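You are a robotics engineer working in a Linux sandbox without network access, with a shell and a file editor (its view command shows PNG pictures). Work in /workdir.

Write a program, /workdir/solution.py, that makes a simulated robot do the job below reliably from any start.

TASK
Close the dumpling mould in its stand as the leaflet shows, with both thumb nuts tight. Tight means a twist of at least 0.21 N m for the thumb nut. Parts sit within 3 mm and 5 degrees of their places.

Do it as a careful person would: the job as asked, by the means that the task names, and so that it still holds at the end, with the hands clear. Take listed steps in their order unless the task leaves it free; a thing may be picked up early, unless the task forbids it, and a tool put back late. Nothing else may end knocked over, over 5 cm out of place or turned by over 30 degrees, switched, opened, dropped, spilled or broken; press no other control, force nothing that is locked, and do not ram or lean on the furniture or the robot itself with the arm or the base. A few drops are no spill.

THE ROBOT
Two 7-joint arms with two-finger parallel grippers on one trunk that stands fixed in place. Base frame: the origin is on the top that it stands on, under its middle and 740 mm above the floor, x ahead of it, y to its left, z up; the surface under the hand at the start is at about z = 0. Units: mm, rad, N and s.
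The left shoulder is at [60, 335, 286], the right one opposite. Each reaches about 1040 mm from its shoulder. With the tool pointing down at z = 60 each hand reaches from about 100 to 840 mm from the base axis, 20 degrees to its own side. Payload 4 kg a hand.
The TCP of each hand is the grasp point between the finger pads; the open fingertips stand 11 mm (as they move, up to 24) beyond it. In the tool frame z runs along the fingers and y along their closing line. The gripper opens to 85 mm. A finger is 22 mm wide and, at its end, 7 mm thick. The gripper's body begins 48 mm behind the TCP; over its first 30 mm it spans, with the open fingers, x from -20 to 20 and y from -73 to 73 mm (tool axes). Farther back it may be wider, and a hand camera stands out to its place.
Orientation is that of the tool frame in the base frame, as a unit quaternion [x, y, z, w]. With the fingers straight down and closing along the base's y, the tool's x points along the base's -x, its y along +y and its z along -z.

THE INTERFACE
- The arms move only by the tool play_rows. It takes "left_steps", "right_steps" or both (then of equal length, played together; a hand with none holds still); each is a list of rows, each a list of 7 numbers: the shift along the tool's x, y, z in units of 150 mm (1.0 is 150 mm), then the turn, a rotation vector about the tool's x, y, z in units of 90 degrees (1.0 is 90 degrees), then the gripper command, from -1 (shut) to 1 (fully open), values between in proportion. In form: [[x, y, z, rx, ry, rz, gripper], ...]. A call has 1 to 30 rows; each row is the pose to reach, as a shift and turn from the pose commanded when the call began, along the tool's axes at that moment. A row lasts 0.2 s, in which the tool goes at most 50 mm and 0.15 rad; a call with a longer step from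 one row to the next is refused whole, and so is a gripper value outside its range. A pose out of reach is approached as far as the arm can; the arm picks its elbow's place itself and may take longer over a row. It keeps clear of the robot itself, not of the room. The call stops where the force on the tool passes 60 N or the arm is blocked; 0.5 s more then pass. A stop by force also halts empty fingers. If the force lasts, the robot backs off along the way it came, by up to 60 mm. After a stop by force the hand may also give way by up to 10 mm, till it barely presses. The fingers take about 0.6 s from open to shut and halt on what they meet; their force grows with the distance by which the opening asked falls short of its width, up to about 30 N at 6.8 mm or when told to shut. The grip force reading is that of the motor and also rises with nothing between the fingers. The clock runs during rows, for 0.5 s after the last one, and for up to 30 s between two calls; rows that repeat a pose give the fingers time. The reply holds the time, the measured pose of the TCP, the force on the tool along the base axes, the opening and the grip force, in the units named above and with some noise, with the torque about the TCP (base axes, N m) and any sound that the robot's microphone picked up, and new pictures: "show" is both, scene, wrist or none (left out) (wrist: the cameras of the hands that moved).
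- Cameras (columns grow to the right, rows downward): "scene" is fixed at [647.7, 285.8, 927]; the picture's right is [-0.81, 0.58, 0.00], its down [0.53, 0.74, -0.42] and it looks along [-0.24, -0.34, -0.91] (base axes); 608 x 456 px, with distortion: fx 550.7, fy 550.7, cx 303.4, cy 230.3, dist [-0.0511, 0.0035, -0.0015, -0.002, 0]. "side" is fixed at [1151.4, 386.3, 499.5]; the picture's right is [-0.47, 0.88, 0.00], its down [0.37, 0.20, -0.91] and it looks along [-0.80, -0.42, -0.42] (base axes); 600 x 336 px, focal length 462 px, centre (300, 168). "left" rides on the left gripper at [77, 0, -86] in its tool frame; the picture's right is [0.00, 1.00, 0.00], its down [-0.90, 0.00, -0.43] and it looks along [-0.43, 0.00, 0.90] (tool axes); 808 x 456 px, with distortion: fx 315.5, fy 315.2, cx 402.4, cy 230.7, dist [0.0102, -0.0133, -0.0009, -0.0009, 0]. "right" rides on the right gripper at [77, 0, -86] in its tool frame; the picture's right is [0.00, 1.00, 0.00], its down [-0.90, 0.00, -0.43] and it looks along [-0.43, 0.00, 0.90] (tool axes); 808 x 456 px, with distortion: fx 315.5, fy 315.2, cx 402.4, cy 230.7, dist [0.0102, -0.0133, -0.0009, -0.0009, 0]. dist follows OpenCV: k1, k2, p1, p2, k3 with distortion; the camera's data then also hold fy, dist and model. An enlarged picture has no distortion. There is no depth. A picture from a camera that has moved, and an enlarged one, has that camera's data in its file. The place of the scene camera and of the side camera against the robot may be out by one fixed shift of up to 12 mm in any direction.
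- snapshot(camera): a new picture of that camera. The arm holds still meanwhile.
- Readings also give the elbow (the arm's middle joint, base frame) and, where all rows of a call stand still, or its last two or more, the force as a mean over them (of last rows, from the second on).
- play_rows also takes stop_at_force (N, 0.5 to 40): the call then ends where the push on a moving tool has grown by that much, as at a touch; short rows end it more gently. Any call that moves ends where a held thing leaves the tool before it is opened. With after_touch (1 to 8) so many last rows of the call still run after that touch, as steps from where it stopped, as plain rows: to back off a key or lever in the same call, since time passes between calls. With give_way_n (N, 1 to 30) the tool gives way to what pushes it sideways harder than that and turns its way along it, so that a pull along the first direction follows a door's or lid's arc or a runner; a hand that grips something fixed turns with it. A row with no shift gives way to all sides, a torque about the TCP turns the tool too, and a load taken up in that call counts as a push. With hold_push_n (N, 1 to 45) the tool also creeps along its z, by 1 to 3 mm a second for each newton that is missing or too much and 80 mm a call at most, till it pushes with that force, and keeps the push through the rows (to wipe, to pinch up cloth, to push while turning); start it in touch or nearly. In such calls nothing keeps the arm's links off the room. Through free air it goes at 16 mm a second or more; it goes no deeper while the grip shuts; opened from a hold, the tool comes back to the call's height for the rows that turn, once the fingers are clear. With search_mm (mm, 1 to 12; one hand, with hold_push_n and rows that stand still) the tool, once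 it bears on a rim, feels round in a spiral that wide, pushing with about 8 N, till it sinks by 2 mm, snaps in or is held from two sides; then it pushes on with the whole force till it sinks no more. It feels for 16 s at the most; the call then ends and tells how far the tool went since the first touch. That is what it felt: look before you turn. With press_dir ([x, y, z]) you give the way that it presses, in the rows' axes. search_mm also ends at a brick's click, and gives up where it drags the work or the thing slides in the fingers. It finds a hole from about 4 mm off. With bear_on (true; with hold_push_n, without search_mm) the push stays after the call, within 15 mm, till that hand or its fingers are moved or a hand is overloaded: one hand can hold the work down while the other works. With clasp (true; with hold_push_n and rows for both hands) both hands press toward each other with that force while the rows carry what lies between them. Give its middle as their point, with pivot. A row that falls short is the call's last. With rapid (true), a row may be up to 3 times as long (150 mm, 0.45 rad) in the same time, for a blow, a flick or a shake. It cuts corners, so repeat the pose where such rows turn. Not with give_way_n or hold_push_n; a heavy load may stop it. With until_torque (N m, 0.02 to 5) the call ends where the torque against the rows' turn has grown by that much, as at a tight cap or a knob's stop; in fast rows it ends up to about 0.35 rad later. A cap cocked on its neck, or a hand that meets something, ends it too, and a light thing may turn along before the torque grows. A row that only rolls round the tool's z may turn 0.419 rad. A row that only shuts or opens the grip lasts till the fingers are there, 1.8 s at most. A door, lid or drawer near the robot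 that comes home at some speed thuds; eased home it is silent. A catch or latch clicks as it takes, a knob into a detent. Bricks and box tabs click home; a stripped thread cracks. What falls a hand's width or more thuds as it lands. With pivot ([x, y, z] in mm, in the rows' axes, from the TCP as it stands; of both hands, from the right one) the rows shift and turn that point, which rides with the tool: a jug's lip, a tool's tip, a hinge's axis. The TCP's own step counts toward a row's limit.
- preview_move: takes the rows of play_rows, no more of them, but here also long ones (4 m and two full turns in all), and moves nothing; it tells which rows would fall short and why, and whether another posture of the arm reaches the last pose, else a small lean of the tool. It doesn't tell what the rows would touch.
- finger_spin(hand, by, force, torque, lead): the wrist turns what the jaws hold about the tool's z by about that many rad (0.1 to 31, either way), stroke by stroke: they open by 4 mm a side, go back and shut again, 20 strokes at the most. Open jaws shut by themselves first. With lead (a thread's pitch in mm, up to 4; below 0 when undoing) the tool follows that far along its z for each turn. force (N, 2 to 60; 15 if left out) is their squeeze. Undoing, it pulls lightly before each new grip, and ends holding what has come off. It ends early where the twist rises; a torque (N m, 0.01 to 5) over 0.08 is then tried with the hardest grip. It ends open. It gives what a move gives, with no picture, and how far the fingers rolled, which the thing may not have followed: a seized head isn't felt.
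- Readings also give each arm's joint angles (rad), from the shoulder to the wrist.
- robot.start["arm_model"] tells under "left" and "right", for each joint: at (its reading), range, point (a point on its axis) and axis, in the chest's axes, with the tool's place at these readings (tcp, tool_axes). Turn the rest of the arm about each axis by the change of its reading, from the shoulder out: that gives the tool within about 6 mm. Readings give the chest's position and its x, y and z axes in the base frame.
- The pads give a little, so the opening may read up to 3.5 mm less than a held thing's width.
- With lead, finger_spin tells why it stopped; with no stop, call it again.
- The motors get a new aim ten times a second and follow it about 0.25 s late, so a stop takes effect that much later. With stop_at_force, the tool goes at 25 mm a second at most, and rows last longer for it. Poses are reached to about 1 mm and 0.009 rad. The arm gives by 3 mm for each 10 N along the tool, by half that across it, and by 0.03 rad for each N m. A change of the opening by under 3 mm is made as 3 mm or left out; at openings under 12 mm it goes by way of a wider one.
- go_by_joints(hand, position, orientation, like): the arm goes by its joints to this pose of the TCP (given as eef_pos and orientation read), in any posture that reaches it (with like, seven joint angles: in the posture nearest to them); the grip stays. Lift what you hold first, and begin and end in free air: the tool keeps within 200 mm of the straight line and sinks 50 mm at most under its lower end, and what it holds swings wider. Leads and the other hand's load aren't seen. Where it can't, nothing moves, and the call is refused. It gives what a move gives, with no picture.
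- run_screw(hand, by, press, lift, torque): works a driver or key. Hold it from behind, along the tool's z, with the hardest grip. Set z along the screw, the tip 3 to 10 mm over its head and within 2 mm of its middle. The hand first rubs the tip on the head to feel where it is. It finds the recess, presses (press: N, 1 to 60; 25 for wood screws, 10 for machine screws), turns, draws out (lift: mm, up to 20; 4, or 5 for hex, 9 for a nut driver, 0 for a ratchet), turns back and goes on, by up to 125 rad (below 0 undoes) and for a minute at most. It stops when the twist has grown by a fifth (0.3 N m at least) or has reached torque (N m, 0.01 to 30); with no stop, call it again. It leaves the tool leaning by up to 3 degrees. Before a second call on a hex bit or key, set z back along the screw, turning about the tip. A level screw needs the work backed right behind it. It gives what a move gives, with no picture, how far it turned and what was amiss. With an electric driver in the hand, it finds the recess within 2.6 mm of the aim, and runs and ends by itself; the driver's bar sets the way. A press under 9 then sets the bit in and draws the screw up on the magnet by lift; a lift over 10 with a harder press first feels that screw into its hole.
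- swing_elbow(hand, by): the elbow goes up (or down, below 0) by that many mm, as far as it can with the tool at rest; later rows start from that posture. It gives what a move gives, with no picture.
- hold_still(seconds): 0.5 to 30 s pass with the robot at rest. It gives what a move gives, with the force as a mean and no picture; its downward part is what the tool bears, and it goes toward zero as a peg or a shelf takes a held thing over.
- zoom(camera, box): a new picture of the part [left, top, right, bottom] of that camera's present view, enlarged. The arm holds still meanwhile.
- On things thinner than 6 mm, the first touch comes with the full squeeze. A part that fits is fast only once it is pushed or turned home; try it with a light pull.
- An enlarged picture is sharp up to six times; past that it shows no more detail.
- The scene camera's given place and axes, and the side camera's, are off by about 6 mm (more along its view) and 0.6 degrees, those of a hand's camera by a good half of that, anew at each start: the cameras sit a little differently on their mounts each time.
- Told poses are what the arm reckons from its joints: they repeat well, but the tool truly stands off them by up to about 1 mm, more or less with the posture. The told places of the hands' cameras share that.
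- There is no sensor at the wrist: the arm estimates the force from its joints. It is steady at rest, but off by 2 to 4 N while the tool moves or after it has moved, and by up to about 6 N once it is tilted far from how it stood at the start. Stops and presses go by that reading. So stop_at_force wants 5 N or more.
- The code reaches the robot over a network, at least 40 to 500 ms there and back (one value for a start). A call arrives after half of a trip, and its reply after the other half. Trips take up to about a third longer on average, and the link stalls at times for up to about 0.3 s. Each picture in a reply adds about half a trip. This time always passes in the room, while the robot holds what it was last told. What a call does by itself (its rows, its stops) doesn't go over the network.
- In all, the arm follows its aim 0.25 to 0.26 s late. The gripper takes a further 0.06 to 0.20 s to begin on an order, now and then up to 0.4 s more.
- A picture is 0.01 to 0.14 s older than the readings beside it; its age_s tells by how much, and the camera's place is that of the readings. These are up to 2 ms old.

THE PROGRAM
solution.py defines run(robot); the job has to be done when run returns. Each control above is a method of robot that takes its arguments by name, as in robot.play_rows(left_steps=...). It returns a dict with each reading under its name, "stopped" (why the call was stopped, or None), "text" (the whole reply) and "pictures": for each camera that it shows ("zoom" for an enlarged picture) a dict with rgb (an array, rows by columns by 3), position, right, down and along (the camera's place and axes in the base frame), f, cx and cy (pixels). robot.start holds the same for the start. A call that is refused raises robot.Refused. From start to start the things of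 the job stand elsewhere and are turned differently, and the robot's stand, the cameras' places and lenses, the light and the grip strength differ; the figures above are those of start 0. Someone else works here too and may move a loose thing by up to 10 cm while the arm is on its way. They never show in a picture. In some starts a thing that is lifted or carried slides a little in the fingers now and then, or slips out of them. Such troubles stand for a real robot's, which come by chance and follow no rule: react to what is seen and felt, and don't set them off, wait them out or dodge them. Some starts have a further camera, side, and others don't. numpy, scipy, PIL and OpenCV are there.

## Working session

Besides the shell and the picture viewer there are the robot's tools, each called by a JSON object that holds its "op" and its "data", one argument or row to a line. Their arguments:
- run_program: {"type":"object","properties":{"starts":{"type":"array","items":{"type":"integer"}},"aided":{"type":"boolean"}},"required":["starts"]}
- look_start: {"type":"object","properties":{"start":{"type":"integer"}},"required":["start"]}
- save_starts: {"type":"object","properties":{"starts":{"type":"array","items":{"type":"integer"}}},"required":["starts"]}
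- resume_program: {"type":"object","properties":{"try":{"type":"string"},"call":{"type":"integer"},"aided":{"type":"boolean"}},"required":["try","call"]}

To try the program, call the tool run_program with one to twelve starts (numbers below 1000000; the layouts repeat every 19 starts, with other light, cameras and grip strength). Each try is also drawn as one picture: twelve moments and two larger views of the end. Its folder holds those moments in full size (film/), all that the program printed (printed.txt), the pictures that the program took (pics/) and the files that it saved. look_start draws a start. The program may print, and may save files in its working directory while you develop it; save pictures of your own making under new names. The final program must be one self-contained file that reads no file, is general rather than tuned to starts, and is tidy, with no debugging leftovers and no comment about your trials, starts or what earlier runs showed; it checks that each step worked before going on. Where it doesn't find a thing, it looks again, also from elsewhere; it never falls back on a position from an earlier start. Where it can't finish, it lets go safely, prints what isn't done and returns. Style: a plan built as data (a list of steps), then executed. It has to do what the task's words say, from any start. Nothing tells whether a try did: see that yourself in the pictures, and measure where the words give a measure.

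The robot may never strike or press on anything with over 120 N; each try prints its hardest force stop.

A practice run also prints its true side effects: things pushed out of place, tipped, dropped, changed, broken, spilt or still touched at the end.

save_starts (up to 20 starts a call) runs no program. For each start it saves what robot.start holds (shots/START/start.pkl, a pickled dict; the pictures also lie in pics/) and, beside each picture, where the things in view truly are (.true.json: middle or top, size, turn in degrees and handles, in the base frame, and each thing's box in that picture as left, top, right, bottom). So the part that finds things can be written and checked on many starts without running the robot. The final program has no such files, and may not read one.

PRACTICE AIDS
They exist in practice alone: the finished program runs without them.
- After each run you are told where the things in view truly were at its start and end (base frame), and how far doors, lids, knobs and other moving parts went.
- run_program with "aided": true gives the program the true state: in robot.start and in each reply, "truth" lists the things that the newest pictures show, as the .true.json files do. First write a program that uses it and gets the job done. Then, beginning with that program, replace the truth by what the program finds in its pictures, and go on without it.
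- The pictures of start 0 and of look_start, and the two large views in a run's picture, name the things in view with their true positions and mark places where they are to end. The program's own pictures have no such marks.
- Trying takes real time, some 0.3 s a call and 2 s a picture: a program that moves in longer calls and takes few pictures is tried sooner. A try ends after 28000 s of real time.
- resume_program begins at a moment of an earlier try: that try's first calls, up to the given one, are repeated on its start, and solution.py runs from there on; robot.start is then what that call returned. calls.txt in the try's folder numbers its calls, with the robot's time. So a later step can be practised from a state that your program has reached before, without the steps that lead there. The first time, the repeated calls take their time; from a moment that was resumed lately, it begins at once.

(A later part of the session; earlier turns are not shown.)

View /workdir/pics/a.png

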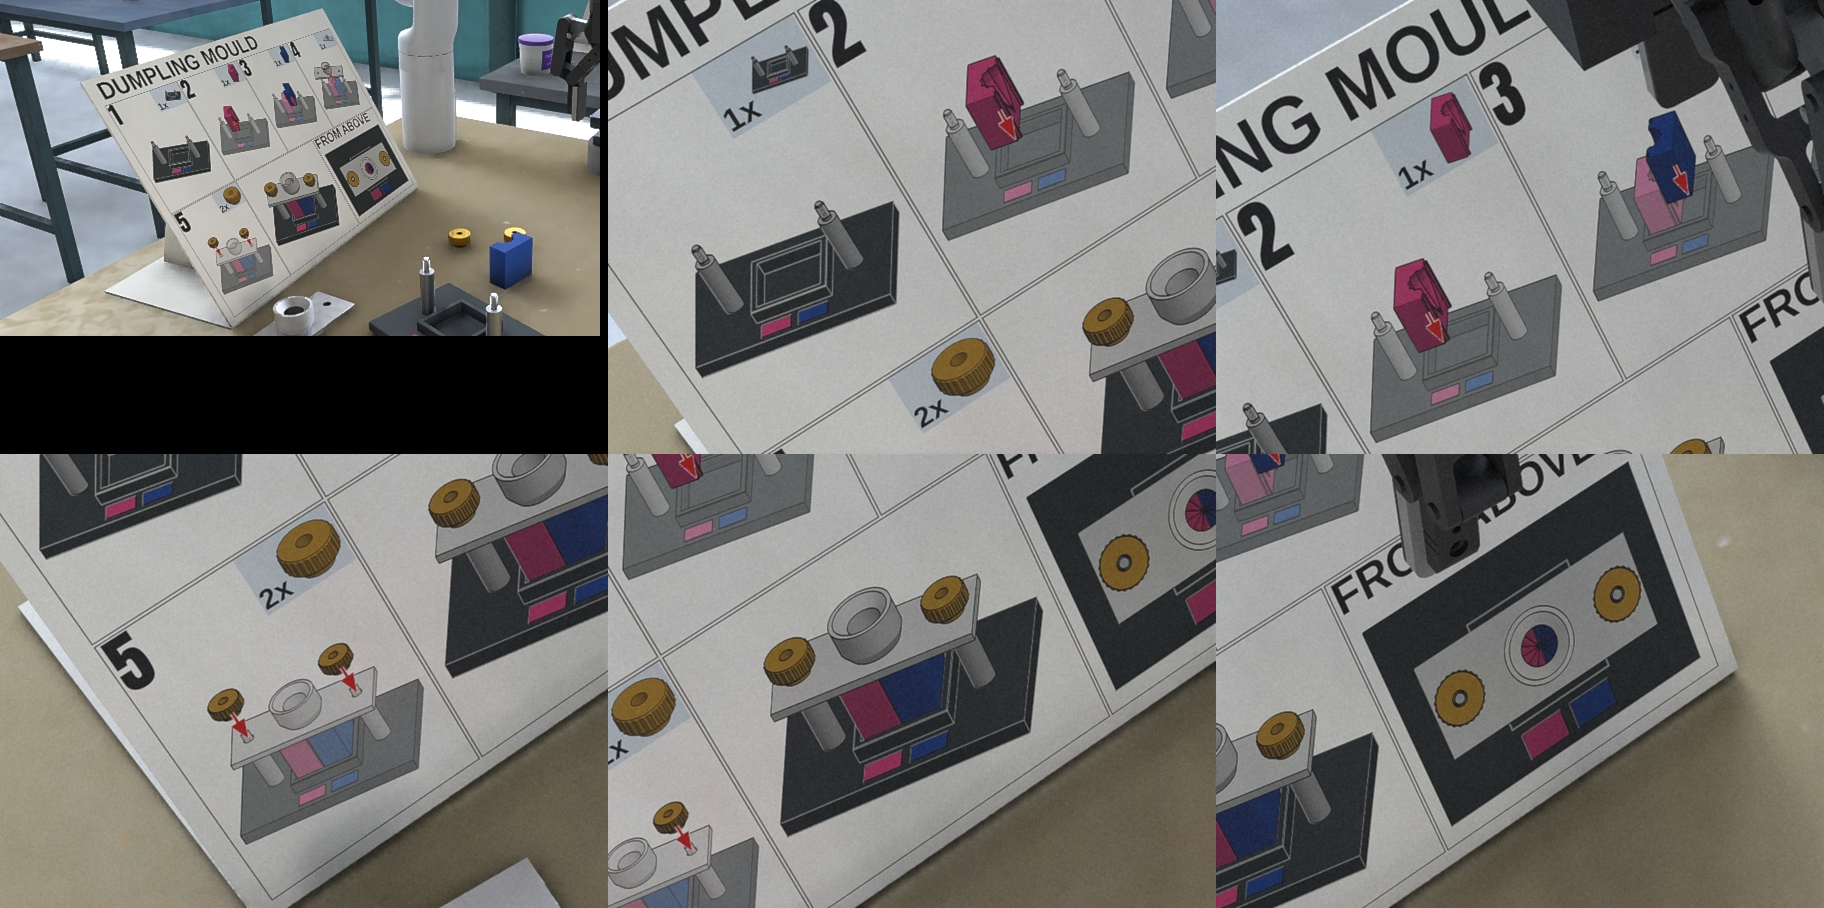

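View /workdir/pics/b.png

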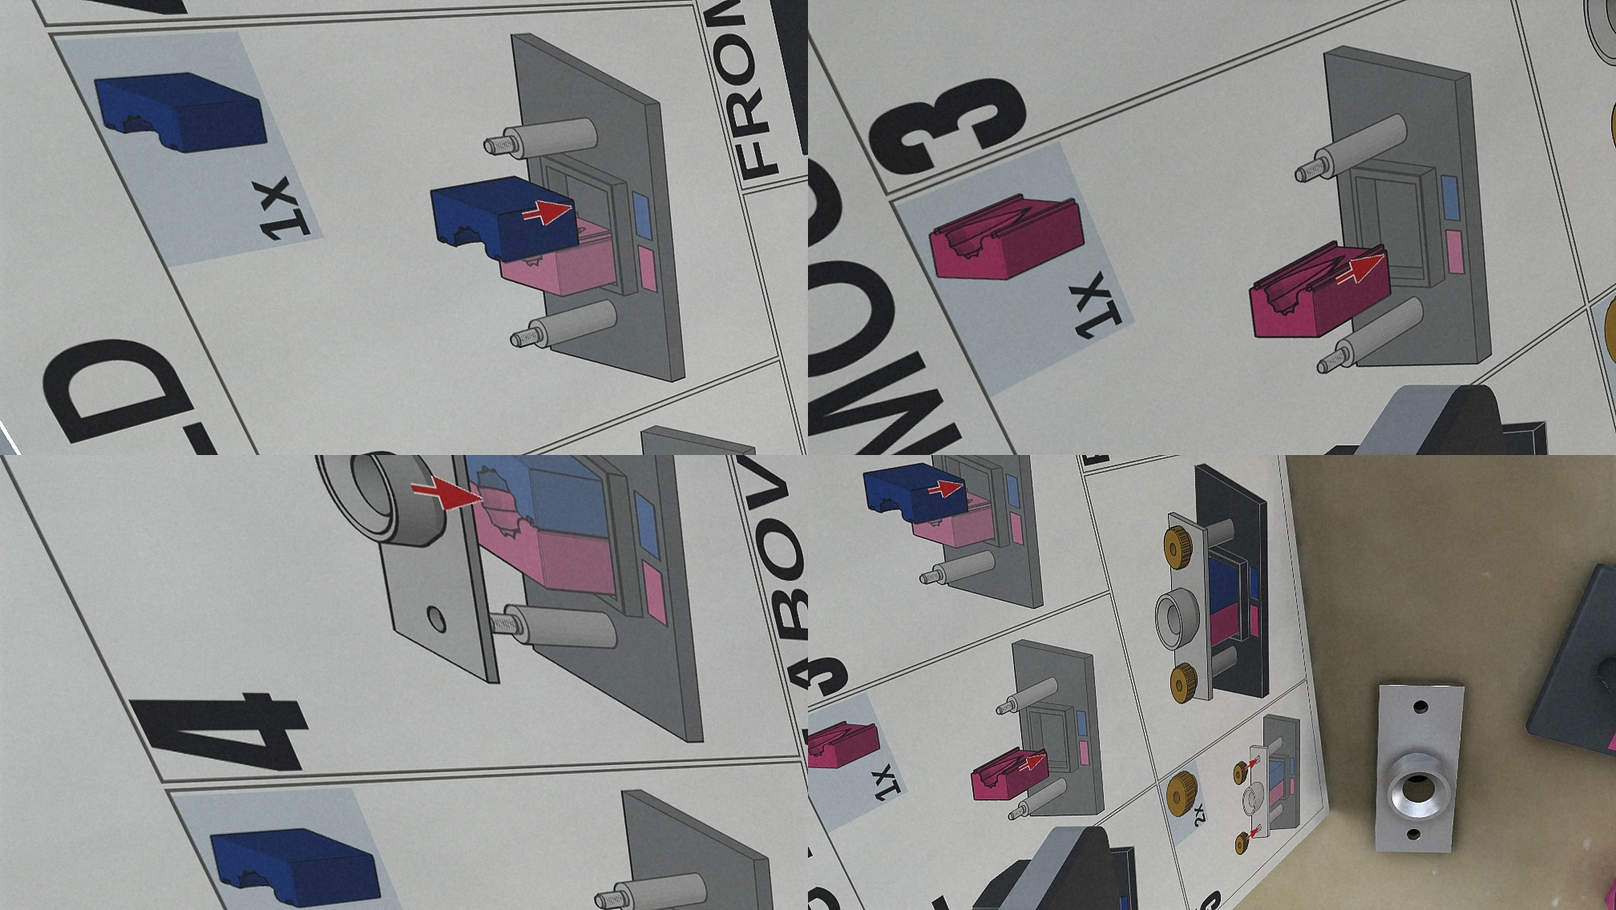

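View /workdir/pics/c.png

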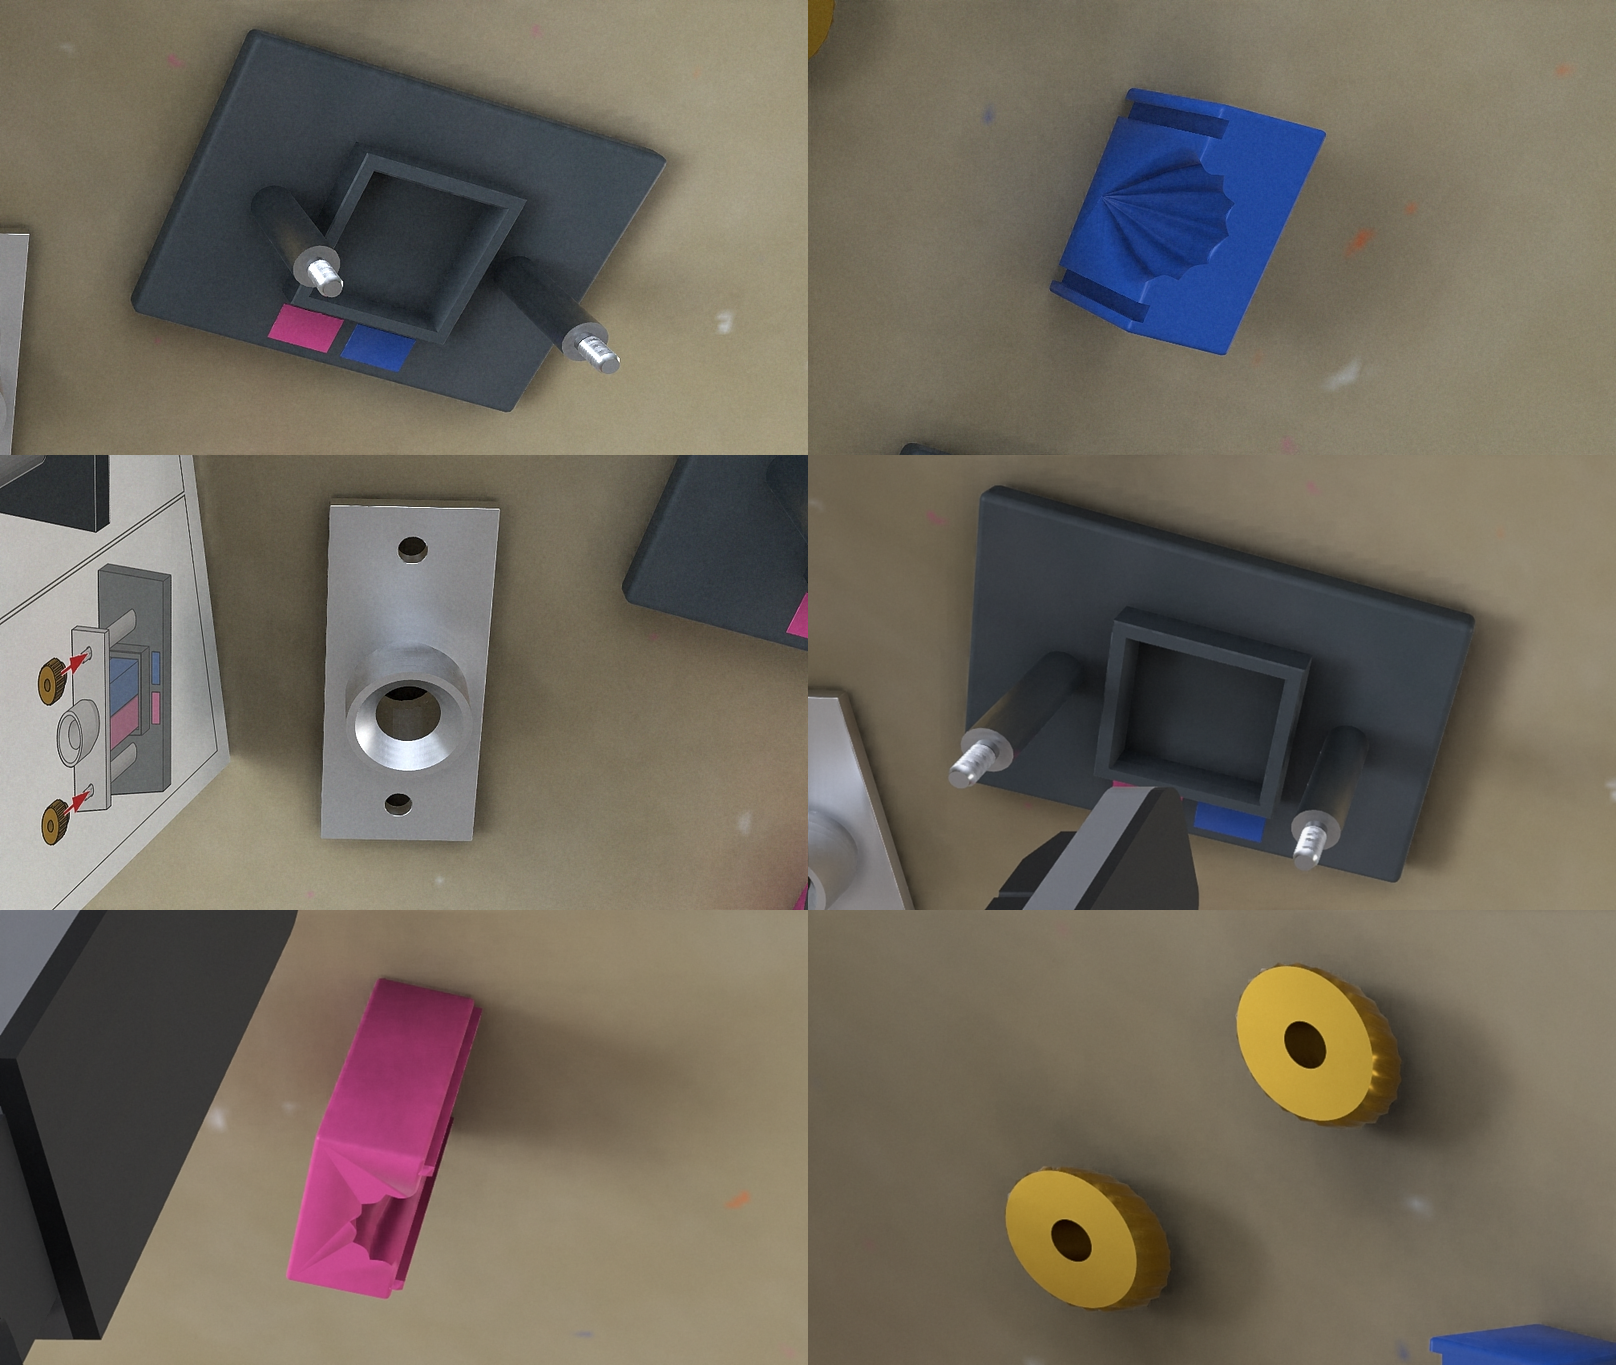

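View /workdir/pics/d.png

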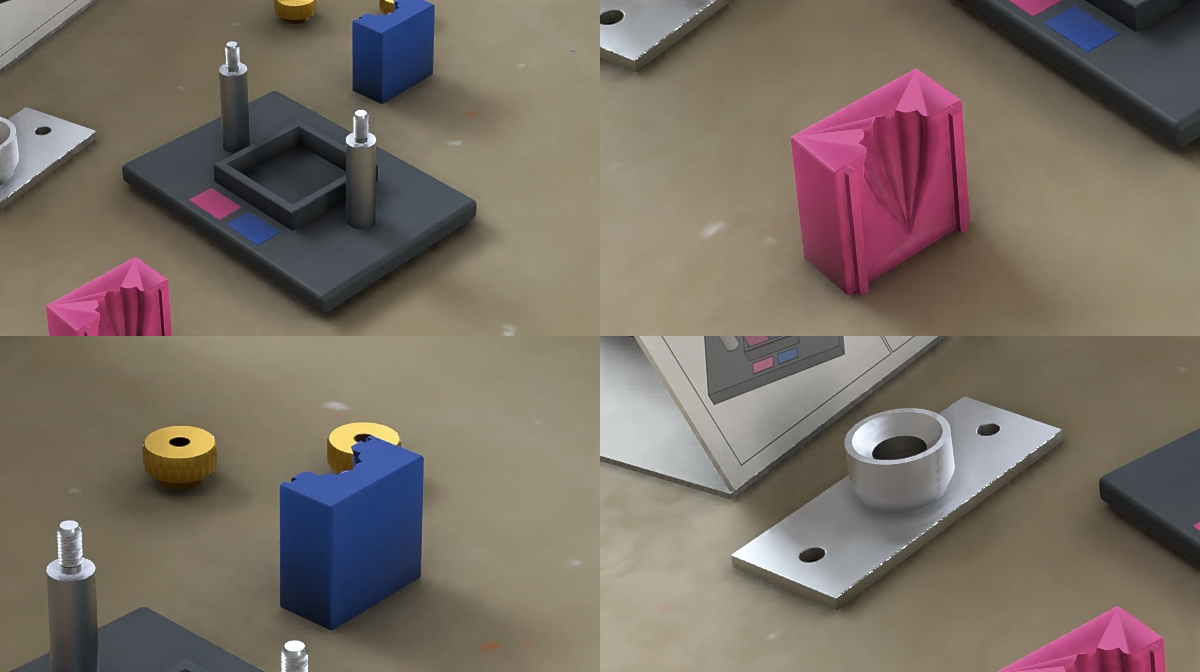

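```bash
mkdir -p /workdir/dev && cd /workdir/dev; cat > kin.py <<'EOF'
import numpy as np, pickle, json, glob
from scipy.spatial.transform import Rotation as Rot
def rodr(a, t):
    K=np.array([[0,-a[2],a[1]],[a[2],0,-a[0]],[-a[1],a[0],0]])
    return np.eye(3)+np.sin(t)*K+(1-np.cos(t))*K@K
class Kin:
    def __init__(s, start, hand):
        m=start['arm_model'][hand]
        C=np.array(start['chest axes']).T; c=np.array(start['chest position'])
        s.q0=np.array(m['at']); s.lim=np.array(m['range'])
        s.P=np.array(m['point'])@C.T+c; s.A=np.array(m['axis'])@C.T
        s.A/=np.linalg.norm(s.A,axis=1)[:,None]
        s.tcp=C@np.array(m['tcp'])+c; s.R=C@np.array(m['tool_axes']).T
    def fk(s,q):
        R=np.eye(3); t=np.zeros(3); P=[];A=[]
        for i in range(7):
            P.append(R@s.P[i]+t); A.append(R@s.A[i])
            Ri=rodr(s.A[i],q[i]-s.q0[i]); t=t+R@(s.P[i]-Ri@s.P[i]); R=R@Ri
        return R@s.tcp+t, R@s.R, np.array(P), np.array(A)
    def ik(s,q,p,R,it=60):
        q=q.copy()
        for _ in range(it):
            pp,RR,P,A=s.fk(q)
            e=np.r_[p-pp,300*Rot.from_matrix(R@RR.T).as_rotvec()]
            if np.linalg.norm(e)<0.05: break
            J=np.vstack([np.cross(A,pp-P).T,300*A.T])
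            n=np.linalg.norm(e); e=e*min(1,60/n)
            dq=J.T@np.linalg.solve(J@J.T+100*np.eye(6),e)
            q=q+dq; q[:6]=np.clip(q[:6],s.lim[:6,0],s.lim[:6,1])
        return q,np.linalg.norm(e)
def down(yaw):
    c,s=np.cos(yaw),np.sin(yaw)
    return np.array([[c,-s,0],[s,c,0],[0,0,1]])@np.diag([-1.,1,-1])
if __name__=='__main__':
    for st in range(19):
        d=pickle.load(open(f'../shots/{st}/start.pkl','rb'))
        seen={}
        for f in glob.glob(f'../shots/{st}/pics/*.true.json'):
            for t in json.load(open(f))['things']: seen[(t['name'],tuple(t['centre']))]=t
        print(st, np.round(d['left_joint angles'],2), np.round(d['right_joint angles'],2))
        for h in ('left','right'):
            k=Kin(d,h); out=[]
            for (n,c),t in sorted(seen.items()):
                if n=='leaflet': continue
                r=[]
                for z in (30,200):
                    q,e=k.ik(k.q0,np.array([c[0],c[1],z]),down(0),200); r.append(e<1)
                out.append(f"{n[:5]}:{int(r[0])}{int(r[1])} q4={q[3]:.2f} q7={q[6]:.1f}")
            print('   ',h,' | '.join(out))
EOF
python3 kin.py
```

```text
0 [-0.04  0.4  -0.69  1.66  0.28  1.18  2.42] [-0.29  0.31 -0.93  1.49  0.25  1.46  2.5 ]
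    left blue :11 q4=1.57 q7=2.1 | funne:10 q4=0.03 q7=2.6 | mould:11 q4=1.15 q7=2.3 | pink :10 q4=0.03 q7=2.8 | thumb:11 q4=1.67 q7=1.9 | thumb:11 q4=1.40 q7=1.9
    right blue :11 q4=1.53 q7=2.0 | funne:11 q4=1.11 q7=2.5 | mould:11 q4=1.03 q7=2.2 | pink :00 q4=0.03 q7=3.0 | thumb:11 q4=1.81 q7=1.9 | thumb:11 q4=1.87 q7=2.1
1 [-0.52  0.49 -1.04  1.58  0.44  1.32  2.56] [-0.17  0.35 -0.8   1.62  0.26  1.29  2.47]
    left blue :11 q4=1.94 q7=2.3 | funne:11 q4=2.06 q7=3.1 | mould:11 q4=1.94 q7=1.8 | pink :01 q4=2.35 q7=3.4 | thumb:11 q4=1.16 q7=1.6 | thumb:11 q4=1.54 q7=2.1
    right blue :11 q4=0.93 q7=1.9 | funne:00 q4=0.03 q7=2.4 | mould:11 q4=1.68 q7=1.7 | pink :11 q4=0.65 q7=1.7 | thumb:11 q4=2.24 q7=2.6 | thumb:11 q4=1.22 q7=2.0
2 [-0.64  0.5  -1.42  1.71  0.5   1.37  2.28] [ 0.18  0.35 -0.48  1.4   0.16  1.44  2.49]
    left blue :11 q4=1.06 q7=1.9 | funne:11 q4=1.83 q7=2.6 | mould:11 q4=2.00 q7=1.7 | pink :11 q4=1.99 q7=2.1 | thumb:11 q4=1.58 q7=2.0 | thumb:11 q4=1.22 q7=2.1
    right blue :11 q4=1.62 q7=2.4 | funne:00 q4=0.03 q7=2.1 | mould:11 q4=1.61 q7=1.8 | pink :11 q4=0.86 q7=1.9 | thumb:11 q4=1.04 q7=2.1 | thumb:11 q4=1.04 q7=2.3
3 [-0.11  0.38 -0.79  1.56  0.28  1.32  2.42] [ 0.    0.39 -0.63  1.66  0.25  1.17  2.44]
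    left blue :11 q4=1.88 q7=1.7 | funne:00 q4=0.03 q7=2.8 | mould:11 q4=1.48 q7=2.2 | pink :11 q4=0.96 q7=2.5 | thumb:11 q4=1.63 q7=1.7 | thumb:11 q4=1.16 q7=1.7
    right blue :11 q4=1.92 q7=1.8 | funne:11 q4=0.70 q7=2.6 | mould:11 q4=1.28 q7=2.1 | pink :10 q4=0.03 q7=2.6 | thumb:11 q4=1.98 q7=2.0 | thumb:11 q4=2.13 q7=2.5
4 [-0.09  0.3  -0.68  1.5   0.19  1.41  2.54] [-0.18  0.35 -0.81  1.61  0.26  1.3   2.47]
    left blue :11 q4=0.97 q7=2.0 | funne:00 q4=0.03 q7=3.1 | mould:11 q4=1.51 q7=2.5 | pink :11 q4=0.20 q7=2.6 | thumb:11 q4=0.48 q7=2.2 | thumb:11 q4=0.75 q7=2.2
    right blue :11 q4=1.72 q7=2.3 | funne:00 q4=0.03 q7=3.3 | mould:11 q4=0.60 q7=2.1 | pink :10 q4=0.03 q7=2.8 | thumb:11 q4=1.51 q7=2.4 | thumb:11 q4=1.43 q7=2.4
5 [-0.38  0.48 -0.9   1.53  0.38  1.31  2.58] [-0.17  0.58 -0.81  1.46  0.42  1.28  2.46]
    left blue :11 q4=1.89 q7=1.9 | funne:00 q4=0.03 q7=3.3 | mould:11 q4=1.42 q7=2.3 | pink :10 q4=0.03 q7=2.8 | thumb:11 q4=1.77 q7=1.6 | thumb:11 q4=1.00 q7=2.1
    right blue :11 q4=1.58 q7=1.8 | funne:00 q4=0.03 q7=3.1 | mould:11 q4=0.84 q7=2.1 | pink :00 q4=0.03 q7=3.0 | thumb:11 q4=1.93 q7=1.8 | thumb:11 q4=1.28 q7=2.2
6 [-0.17  0.32 -0.75  1.63  0.22  1.28  2.52] [-0.42  0.6  -1.13  1.48  0.54  1.4   2.41]
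    left blue :11 q4=1.13 q7=2.3 | funne:11 q4=2.21 q7=2.0 | mould:11 q4=1.51 q7=1.9 | pink :11 q4=1.79 q7=1.4 | thumb:11 q4=0.63 q7=2.3 | thumb:11 q4=0.36 q7=2.6
    right blue :11 q4=0.90 q7=2.2 | funne:11 q4=1.63 q7=1.3 | mould:11 q4=1.75 q7=1.9 | pink :11 q4=2.12 q7=1.6 | thumb:11 q4=1.09 q7=2.3 | thumb:10 q4=0.03 q7=2.9
7 [-0.    0.32 -0.65  1.44  0.19  1.44  2.5 ] [-0.35  0.34 -1.01  1.54  0.28  1.42  2.47]
    left blue :11 q4=1.31 q7=1.9 | funne:11 q4=1.67 q7=2.8 | mould:11 q4=1.81 q7=2.1 | pink :01 q4=2.27 q7=2.8 | thumb:11 q4=1.07 q7=2.2 | thumb:11 q4=0.69 q7=2.2
    right blue :11 q4=1.79 q7=2.1 | funne:00 q4=0.03 q7=2.7 | mould:11 q4=1.48 q7=1.8 | pink :11 q4=0.95 q7=1.6 | thumb:11 q4=1.40 q7=2.2 | thumb:11 q4=1.47 q7=2.3
8 [-0.47  0.33 -1.11  1.6   0.3   1.39  2.48] [-0.04  0.38 -0.73  1.55  0.26  1.31  2.43]
    left blue :11 q4=1.76 q7=1.6 | funne:11 q4=0.69 q7=2.1 | mould:11 q4=1.49 q7=2.2 | pink :10 q4=0.03 q7=2.6 | thumb:11 q4=2.00 q7=1.5 | thumb:11 q4=1.37 q7=1.5
    right blue :11 q4=1.98 q7=1.8 | funne:11 q4=1.46 q7=2.4 | mould:11 q4=0.99 q7=2.1 | pink :11 q4=0.76 q7=2.5 | thumb:11 q4=1.89 q7=1.6 | thumb:01 q4=2.26 q7=2.4
9 [ 0.87  0.57  1.37  1.7  -0.57  1.36 -2.54] [ 0.01  0.39 -0.69  1.51  0.25  1.33  2.42]
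    left blue :11 q4=0.80 q7=-3.6 | funne:11 q4=1.73 q7=-2.6 | mould:11 q4=2.07 q7=-3.1 | pink :11 q4=2.21 q7=-2.8 | thumb:11 q4=1.87 q7=-2.8 | thumb:11 q4=1.39 q7=-3.3
    right blue :11 q4=1.59 q7=2.4 | funne:00 q4=0.03 q7=2.4 | mould:11 q4=1.60 q7=1.7 | pink :11 q4=1.08 q7=1.7 | thumb:11 q4=0.83 q7=2.0 | thumb:11 q4=1.53 q7=2.2
10 [-0.08  0.22 -0.56  1.54  0.12  1.42  2.65] [ 0.01  0.36 -0.65  1.5   0.22  1.36  2.46]
    left blue :11 q4=1.18 q7=2.0 | funne:00 q4=0.03 q7=2.9 | mould:11 q4=1.68 q7=2.3 | pink :11 q4=1.14 q7=2.5 | thumb:11 q4=1.99 q7=1.9 | thumb:11 q4=1.32 q7=2.1
    right blue :11 q4=1.69 q7=2.3 | funne:00 q4=0.03 q7=2.9 | mould:11 q4=1.22 q7=2.0 | pink :11 q4=0.34 q7=2.4 | thumb:11 q4=1.77 q7=1.7 | thumb:11 q4=1.48 q7=2.2
11 [-0.42  0.6  -1.12  1.49  0.54  1.39  2.42] [-0.01  0.35 -0.69  1.44  0.22  1.42  2.46]
    left blue :11 q4=0.94 q7=2.0 | funne:00 q4=0.03 q7=3.1 | mould:11 q4=1.86 q7=2.1 | pink :11 q4=1.13 q7=2.2 | thumb:11 q4=1.54 q7=1.6 | thumb:11 q4=1.28 q7=1.7
    right blue :11 q4=1.42 q7=2.3 | funne:11 q4=0.55 q7=2.6 | mould:11 q4=1.15 q7=1.9 | pink :11 q4=0.70 q7=2.3 | thumb:11 q4=2.03 q7=2.1 | thumb:11 q4=1.87 q7=2.3
12 [-0.3   0.53 -0.9   1.48  0.42  1.33  2.51] [-0.35  0.55 -0.97  1.51  0.46  1.32  2.48]
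    left blue :11 q4=1.12 q7=2.0 | funne:11 q4=2.09 q7=3.1 | mould:11 q4=1.86 q7=1.9 | pink :11 q4=2.08 q7=2.4 | thumb:11 q4=0.49 q7=2.0 | thumb:11 q4=1.43 q7=2.2
    right blue :11 q4=1.48 q7=2.1 | funne:00 q4=0.03 q7=2.5 | mould:11 q4=1.56 q7=1.7 | pink :11 q4=1.01 q7=1.7 | thumb:11 q4=1.84 q7=2.4 | thumb:11 q4=1.16 q7=2.0
13 [-0.55  0.37 -1.21  1.64  0.35  1.38  2.43] [ 0.02  0.36 -0.63  1.54  0.22  1.31  2.46]
    left blue :11 q4=1.37 q7=1.6 | funne:11 q4=1.93 q7=2.5 | mould:11 q4=2.20 q7=2.1 | pink :01 q4=2.30 q7=2.8 | thumb:11 q4=1.79 q7=1.7 | thumb:11 q4=1.60 q7=1.8
    right blue :11 q4=2.05 q7=2.3 | funne:10 q4=0.03 q7=2.2 | mould:11 q4=1.47 q7=1.6 | pink :11 q4=0.36 q7=1.8 | thumb:11 q4=1.78 q7=1.9 | thumb:11 q4=1.68 q7=2.0
14 [-0.06  0.2  -0.51  1.6   0.1   1.36  2.69] [-0.06  0.37 -0.7   1.62  0.25  1.25  2.46]
    left blue :11 q4=1.13 q7=2.0 | funne:11 q4=1.85 q7=2.7 | mould:11 q4=2.01 q7=1.8 | pink :01 q4=2.40 q7=2.6 | thumb:11 q4=1.98 q7=2.4 | thumb:11 q4=1.35 q7=2.2
    right blue :11 q4=1.85 q7=2.3 | funne:11 q4=0.55 q7=2.0 | mould:11 q4=1.82 q7=1.6 | pink :11 q4=1.29 q7=1.4 | thumb:11 q4=1.27 q7=1.8 | thumb:11 q4=1.41 q7=2.2
15 [-0.25  0.4  -0.7   1.44  0.26  1.39  2.69] [ 0.02  0.36 -0.65  1.47  0.22  1.39  2.45]
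    left blue :11 q4=2.00 q7=2.3 | funne:11 q4=1.20 q7=2.0 | mould:10 q4=0.03 q7=2.7 | pink :11 q4=1.09 q7=2.4 | thumb:11 q4=2.07 q7=1.8 | thumb:11 q4=1.65 q7=2.6
    right blue :11 q4=1.19 q7=1.8 | funne:11 q4=1.61 q7=2.3 | mould:11 q4=0.75 q7=2.6 | pink :11 q4=0.86 q7=2.3 | thumb:11 q4=1.75 q7=1.6 | thumb:11 q4=0.17 q7=2.2
16 [ 0.01  0.38 -0.62  1.63  0.23  1.21  2.46] [-0.25  0.29 -0.83  1.6   0.22  1.35  2.54]
    left blue :11 q4=1.16 q7=2.0 | funne:11 q4=1.84 q7=3.0 | mould:11 q4=1.59 q7=2.2 | pink :11 q4=1.92 q7=2.6 | thumb:11 q4=2.06 q7=1.9 | thumb:11 q4=1.99 q7=2.1
    right blue :11 q4=1.80 q7=2.3 | funne:00 q4=0.03 q7=2.5 | mould:11 q4=1.37 q7=2.0 | pink :11 q4=0.69 q7=1.9 | thumb:11 q4=1.70 q7=1.6 | thumb:11 q4=1.58 q7=1.7
17 [-0.74  0.62 -1.34  1.7   0.62  1.33  2.43] [-0.22  0.33 -0.87  1.55  0.26  1.38  2.48]
    left blue :11 q4=1.19 q7=1.8 | funne:11 q4=1.89 q7=2.4 | mould:11 q4=2.06 q7=1.9 | pink :01 q4=2.34 q7=2.4 | thumb:11 q4=1.83 q7=1.6 | thumb:11 q4=1.22 q7=2.0
    right blue :11 q4=1.68 q7=2.2 | funne:00 q4=0.03 q7=2.4 | mould:11 q4=1.34 q7=1.7 | pink :11 q4=0.49 q7=1.7 | thumb:11 q4=1.72 q7=1.8 | thumb:11 q4=1.24 q7=2.2
18 [ 0.11  0.32 -0.51  1.38  0.15  1.49  2.52] [-0.14  0.32 -0.77  1.5   0.23  1.41  2.5 ]
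    left blue :01 q4=2.33 q7=2.4 | funne:11 q4=1.76 q7=2.9 | mould:11 q4=1.80 q7=1.8 | pink :11 q4=1.93 q7=2.6 | thumb:11 q4=1.07 q7=2.0 | thumb:11 q4=1.44 q7=2.4
    right blue :11 q4=1.37 q7=1.5 | funne:00 q4=0.03 q7=2.4 | mould:11 q4=1.92 q7=1.8 | pink :11 q4=0.91 q7=1.9 | thumb:11 q4=1.77 q7=2.3 | thumb:11 q4=1.11 q7=2.1
```

```bash
cd /workdir/dev; cat > base0.py <<'EOF'
import numpy as np, cv2, pickle, math
from scipy.spatial.transform import Rotation as Rot
def rz(a):
    c,s=np.cos(a),np.sin(a); return np.array([[c,-s,0],[s,c,0],[0,0,1.]])
def down(yaw): return rz(yaw)@np.diag([-1.,1,-1])
def wrap(a): return (a+np.pi)%(2*np.pi)-np.pi
LOG=[]
class B:
    def __init__(s,robot):
        s.robot=robot; s.r=robot.start; s.g={'left':1.0,'right':1.0}; s.truth=robot.start.get('truth')
    def call(s,name,tag=None,**kw):
        r=getattr(s.robot,name)(**kw)
        if 'left_eef_pos' in r: s.r=r
        if r.get('truth'): s.truth=r['truth']
        d=dict(r); d['tag']=tag; d['call']=name; d['state']={k:v for k,v in s.r.items() if k not in('pictures','text','truth')}
        LOG.append(d)
        return r
    def pose(s,h): return np.array(s.r[h+'_eef_pos']), Rot.from_quat(s.r[h+'_orientation']).as_matrix()
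    def yaw(s,h):
        R=s.pose(h)[1]; return math.atan2(-R[1,0],-R[0,0])
    def move(s,h,p,R=None,gap=None,step=40,hold=0,**kw):
        p0,R0=s.pose(h)
        if R is None: R=R0
        if gap is not None: s.g[h]=gap/42.5-1
        d=R0.T@(np.array(p,float)-p0); w=Rot.from_matrix(R0.T@R).as_rotvec()
        n=int(max(1,math.ceil(np.linalg.norm(d)/step),math.ceil(np.linalg.norm(w)/0.14)))
        if n>28:
            s.move(h,p0+R0@d/2,R0@Rot.from_rotvec(w/2).as_matrix(),gap,step)
            return s.move(h,p,R,gap,step,hold,**kw)
        rows=[list(d*k/n/150)+list(w*k/n/(np.pi/2))+[s.g[h]] for k in list(range(1,n+1))+[n]*hold]
        rows=[[float(x) for x in r] for r in rows]
        r=s.call('play_rows',**{h+'_steps':rows},**kw)
        p1,R1=s.pose(h)
        print('move',h,np.round(p,1),'err',np.round(p1-p,1),np.round(Rot.from_matrix(R1@R.T).as_rotvec(),4),'F',r[h+'_force'],'gap',r[h+'_finger_gap'],r[h+'_finger_force'],'q',r[h+'_joint angles'],'stop',r['stopped'])
        return r
    def grip(s,h,gap,**kw):
        s.g[h]=gap/42.5-1
        r=s.call('play_rows',**{h+'_steps':[[0,0,0,0,0,0,s.g[h]]]},**kw)
        print('grip',gap,r[h+'_finger_gap'],r[h+'_finger_force'],r[h+'_force'],r['stopped'])
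        return r
    def snap(s,cam,tag): return s.call('snapshot',tag=tag,camera=cam)
    def zoom_at(s,h,pts,tag,margin=1.1):
        p,R=s.pose(h)
        c=p+R@np.array([77,0,-86.]); M=np.array([[0,1,0],[-.9026,0,-.4304],[-.4304,0,.9026]])@R.T
        X=(np.array(pts)-c)@M.T; u=315.5*X[:,:2]/X[:,2:]+[402.4,230.7]
        lo,hi=u.min(0),u.max(0); m=(lo+hi)/2; e=(hi-lo)/2*margin+8
        box=[max(0,m[0]-e[0]),max(0,m[1]-e[1]),min(808,m[0]+e[0]),min(456,m[1]+e[1])]
        return s.call('zoom',tag=tag,camera=h,box=[int(x) for x in box])
    def thing(s,name,k=0):
        t=[t for t in s.truth if name in t['name']][k]
        return np.array(t['centre']),np.radians(t['yaw']),np.array(t['size'])
    def corners(s,name,k=0):
        c,y,sz=s.thing(name,k)
        return [c+rz(y)@(sz*np.array([a,b,d])/2) for a in(-1,1) for b in(-1,1) for d in(-1,1)]
    def dump(s):
        for d in LOG:
            for c,p in (d.get('pictures') or {}).items():
                if 'rgb' in p and p['rgb'] is not None and not isinstance(p['rgb'],bytes):
                    d['pictures']=dict(d['pictures']); d['pictures'][c]=dict(p,rgb=cv2.imencode('.png',p['rgb'])[1].tobytes())
        pickle.dump(LOG,open('log.pkl','wb'))
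EOF
cat > exp1.py <<'EOF'
def run(robot):
    b=B(robot); T=list(b.truth)
    try:
        b.move('right',[250,-480,380]); b.move('left',[300,300,300])
        h='left'
        def keep(): b.truth=T
        keep()
        c,y,_=b.thing('stand'); SC=b.corners('stand')
        for k,(yaw,z,off) in enumerate([(0,200,0),(0,120,0),(0.8,120,0),(1.6,120,0),(2.4,120,0),(3.1,120,0),(3.9,120,0),(3.1,200,20),(1.6,200,20)]):
            b.move(h,np.r_[c[:2]+off*np.array([np.cos(yaw),np.sin(yaw)]),z],down(yaw),hold=1)
            b.snap(h,f'stand{k}'); b.zoom_at(h,SC,f'standz{k}',0.8)
        keep(); c,y,_=b.thing('blue'); BC=b.corners('blue')
        for k,(yaw,z) in enumerate([(y+np.pi,130),(y+1.5*np.pi,130),(y+np.pi,100),(y+.5*np.pi,110)]):
            b.move(h,np.r_[c[:2],z],down(yaw),hold=1)
            b.snap(h,f'blue{k}'); b.zoom_at(h,BC,f'bluez{k}')
        b.move(h,[400,150,250],down(0),hold=1)
        for g in (85,60,40,20,0):
            b.grip(h,g); b.snap(h,f'fing{g}')
        b.snap('scene','scene')
    finally:
        b.dump()
EOF
cat base0.py exp1.py > ../solution.py
```

```text
(no output)
```

{"op": "run_program", "data": {
  "starts": [0],
  "aided": true
}}

```text
start 0: the program ran to its end; ended at 52 s after 53 calls; force stops 0; side effects: none; picture: runs/003_start0/film.png
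truly, at the start (base frame, mm): mould stand middle [545.0, 20.0, 41.0], turned 73.0 degrees; pink mould half middle [711.0, 18.0, 26.0], turned 73.0 degrees; blue mould half middle [402.0, 8.0, 26.0], turned -103.0 degrees; funnel plate middle [613.0, -150.0, 16.0], turned 179.0 degrees; thumb nut middle [355.0, -93.0, 9.0], turned -91.0 degrees; thumb nut middle [318.0, -29.0, 9.0], turned 61.0 degrees; leaflet middle [444.0, -324.0, 133.0], turned -176.0 degrees
truly, at the end (base frame, mm): mould stand middle [545.0, 20.0, 41.0], turned 73.0 degrees; pink mould half middle [711.0, 18.0, 26.0], turned 73.0 degrees; blue mould half middle [402.0, 8.0, 26.0], turned -103.0 degrees; funnel plate middle [613.0, -150.0, 16.0], turned 179.0 degrees; thumb nut middle [355.0, -93.0, 9.0], turned -91.0 degrees; thumb nut middle [318.0, -29.0, 9.0], turned 61.0 degrees; leaflet middle [444.0, -324.0, 133.0], turned -176.0 degrees
[ 0.7  0.3 -1.1] [0.    0.002 0.   ] F [1.0, 0.0, 0.1] gap 85.1 0.1 q [0.426, 0.738, -0.284, 1.15, 0.197, 1.279, 2.445] stop None
move left [545.  20. 120.] err [0.3 0.6 0.3] [0. 0. 0.] F [0.7, 0.5, 0.4] gap 85.1 0.0 q [0.436, 0.812, -0.251, 1.272, 0.206, 1.082, 2.435] stop None
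move left [545.  20. 120.] err [-0.1 -0.2 -0.2] [-0.0008  0.0018  0.0011] F [0.6, 0.3, 0.2] gap 85.1 0.1 q [0.531, 0.798, -0.068, 1.274, 0.054, 1.072, 1.737] stop None
move left [545.  20. 120.] err [-0.4 -0.3 -0.1] [ 0.     -0.0028  0.0019] F [0.5, -0.8, -0.4] gap 85.1 0.1 q [0.644, 0.792, 0.145, 1.286, -0.115, 1.07, 1.052] stop None
move left [545.  20. 120.] err [-0.1  0.2  0.1] [ 0.0007  0.0019 -0.0012] F [1.3, -0.5, -0.4] gap 85.1 0.0 q [0.749, 0.808, 0.353, 1.288, -0.284, 1.098, 0.377] stop None
move left [545.  20. 120.] err [ 0.4 -0.4  0. ] [ 0.0039 -0.0041 -0.0024] F [1.0, 0.1, 0.2] gap 85.1 0.0 q [0.831, 0.829, 0.51, 1.292, -0.407, 1.122, -0.243] stop None
move left [545.  20. 120.] err [-0.4  0.3 -0.3] [0.0048 0.0041 0.0041] F [0.1, 0.0, 1.7] gap 85.1 0.0 q [0.922, 0.873, 0.71, 1.293, -0.569, 1.182, -0.939] stop None
move left [525.   20.8 200. ] err [0.1 0.9 0.8] [-0.006  -0.0019 -0.0044] F [0.4, -0.2, 0.6] gap 85.1 0.1 q [0.873, 0.705, 0.56, 1.262, -0.375, 1.272, -0.269] stop None
move left [544.4  40.  200. ] err [ 0.2 -0.1 -0.1] [-0.0028 -0.      0.0047] F [-0.2, -0.6, -0.7] gap 85.1 0.0 q [0.637, 0.688, 0.192, 1.218, -0.129, 1.246, 1.093] stop None
move left [402.   8. 130.] err [-0.4  0.6 -0.2] [ 0.0016  0.0012 -0.0041] F [1.5, -0.3, -0.7] gap 85.1 0.1 q [0.831, 0.571, 0.117, 1.693, -0.082, 0.885, 1.122] stop None
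move left [402.   8. 130.] err [0.3 0.  0. ] [-0.0015  0.0042  0.0005] F [0.9, -0.5, 1.4] gap 85.1 0.1 q [1.093, 0.609, 0.524, 1.702, -0.367, 0.934, -0.197] stop None
move left [402.   8. 100.] err [-0.2  0.   0.1] [ 0.0006 -0.0072  0.0031] F [0.0, -1.3, 1.9] gap 85.1 0.0 q [0.822, 0.614, 0.099, 1.731, -0.073, 0.794, 1.103] stop None
move left [402.   8. 110.] err [0.7 0.1 0. ] [ 0.0002  0.002  -0.0037] F [0.5, 0.6, -0.1] gap 85.1 0.0 q [0.536, 0.635, -0.332, 1.7, 0.258, 0.852, 2.393] stop None
move left [400 150 250] err [-0.4 -0.3  0.1] [-0.004 -0.004 -0.002] F [0.1, -0.6, -0.5] gap 85.1 0.2 q [0.206, 0.26, -0.351, 1.766, 0.096, 1.127, 2.557] stop None
grip 85 85.1 0.2 [-0.2, -0.4, -0.5] None
grip 60 60.5 0.0 [-0.2, -0.4, -0.4] None
grip 40 40.3 0.2 [-0.2, -0.4, -0.5] None
grip 20 20.5 0.1 [-0.1, -0.4, -0.4] None
grip 0 0.0 21.2 [-0.2, -0.5, -0.5] None
```

```bash
cd /workdir/dev; cat > util.py <<'EOF'
import pickle, cv2, numpy as np, glob
def load(run):
    f=glob.glob(f'/workdir/runs/{run}*/log.pkl')[0]
    L=pickle.load(open(f,'rb'))
    for d in L:
        for c,p in (d.get('pictures') or {}).items():
            if isinstance(p.get('rgb'),bytes): p['rgb']=cv2.imdecode(np.frombuffer(p['rgb'],np.uint8),1)
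    return L
def pics(L): return {d['tag']:(list(d['pictures'].values())[0],d['state']) for d in L if d.get('tag') and d.get('pictures')}
def mont(ims,out,cols=2,scale=1,labels=None):
    ims=[np.ascontiguousarray(i[:,:,::-1]) for i in ims]
    if labels:
        for i,l in zip(ims,labels): cv2.putText(i,str(l),(5,22),0,0.7,(0,0,255),2)
    h=max(i.shape[0] for i in ims); w=max(i.shape[1] for i in ims)
    ims=[cv2.copyMakeBorder(i,0,h-i.shape[0],0,w-i.shape[1],0) for i in ims]
    while len(ims)%cols: ims.append(np.zeros_like(ims[0]))
    m=np.vstack([np.hstack(ims[k:k+cols]) for k in range(0,len(ims),cols)])
    if scale!=1: m=cv2.resize(m,None,fx=scale,fy=scale,interpolation=cv2.INTER_AREA if scale<1 else cv2.INTER_CUBIC)
    cv2.imwrite('/workdir/pics/'+out+'.png',m)
EOF
python3 -c "
from util import *
L=load('003'); P=pics(L)
print(L[3]['text']); print({k:v for k,v in L[3].items() if k not in ('text','pictures','state','truth')})
t=['stand1','standz1','stand3','standz3','blue2','bluez2']
mont([P[k][0]['rgb'] for k in t],'a',labels=t)
t=['fing85','fing40','fing0','scene']
mont([P[k][0]['rgb'] for k in t],'b',labels=t)
"
```

```text
taken
{'stopped': None, 'taken': '', 'tag': 'stand0', 'call': 'snapshot'}
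```

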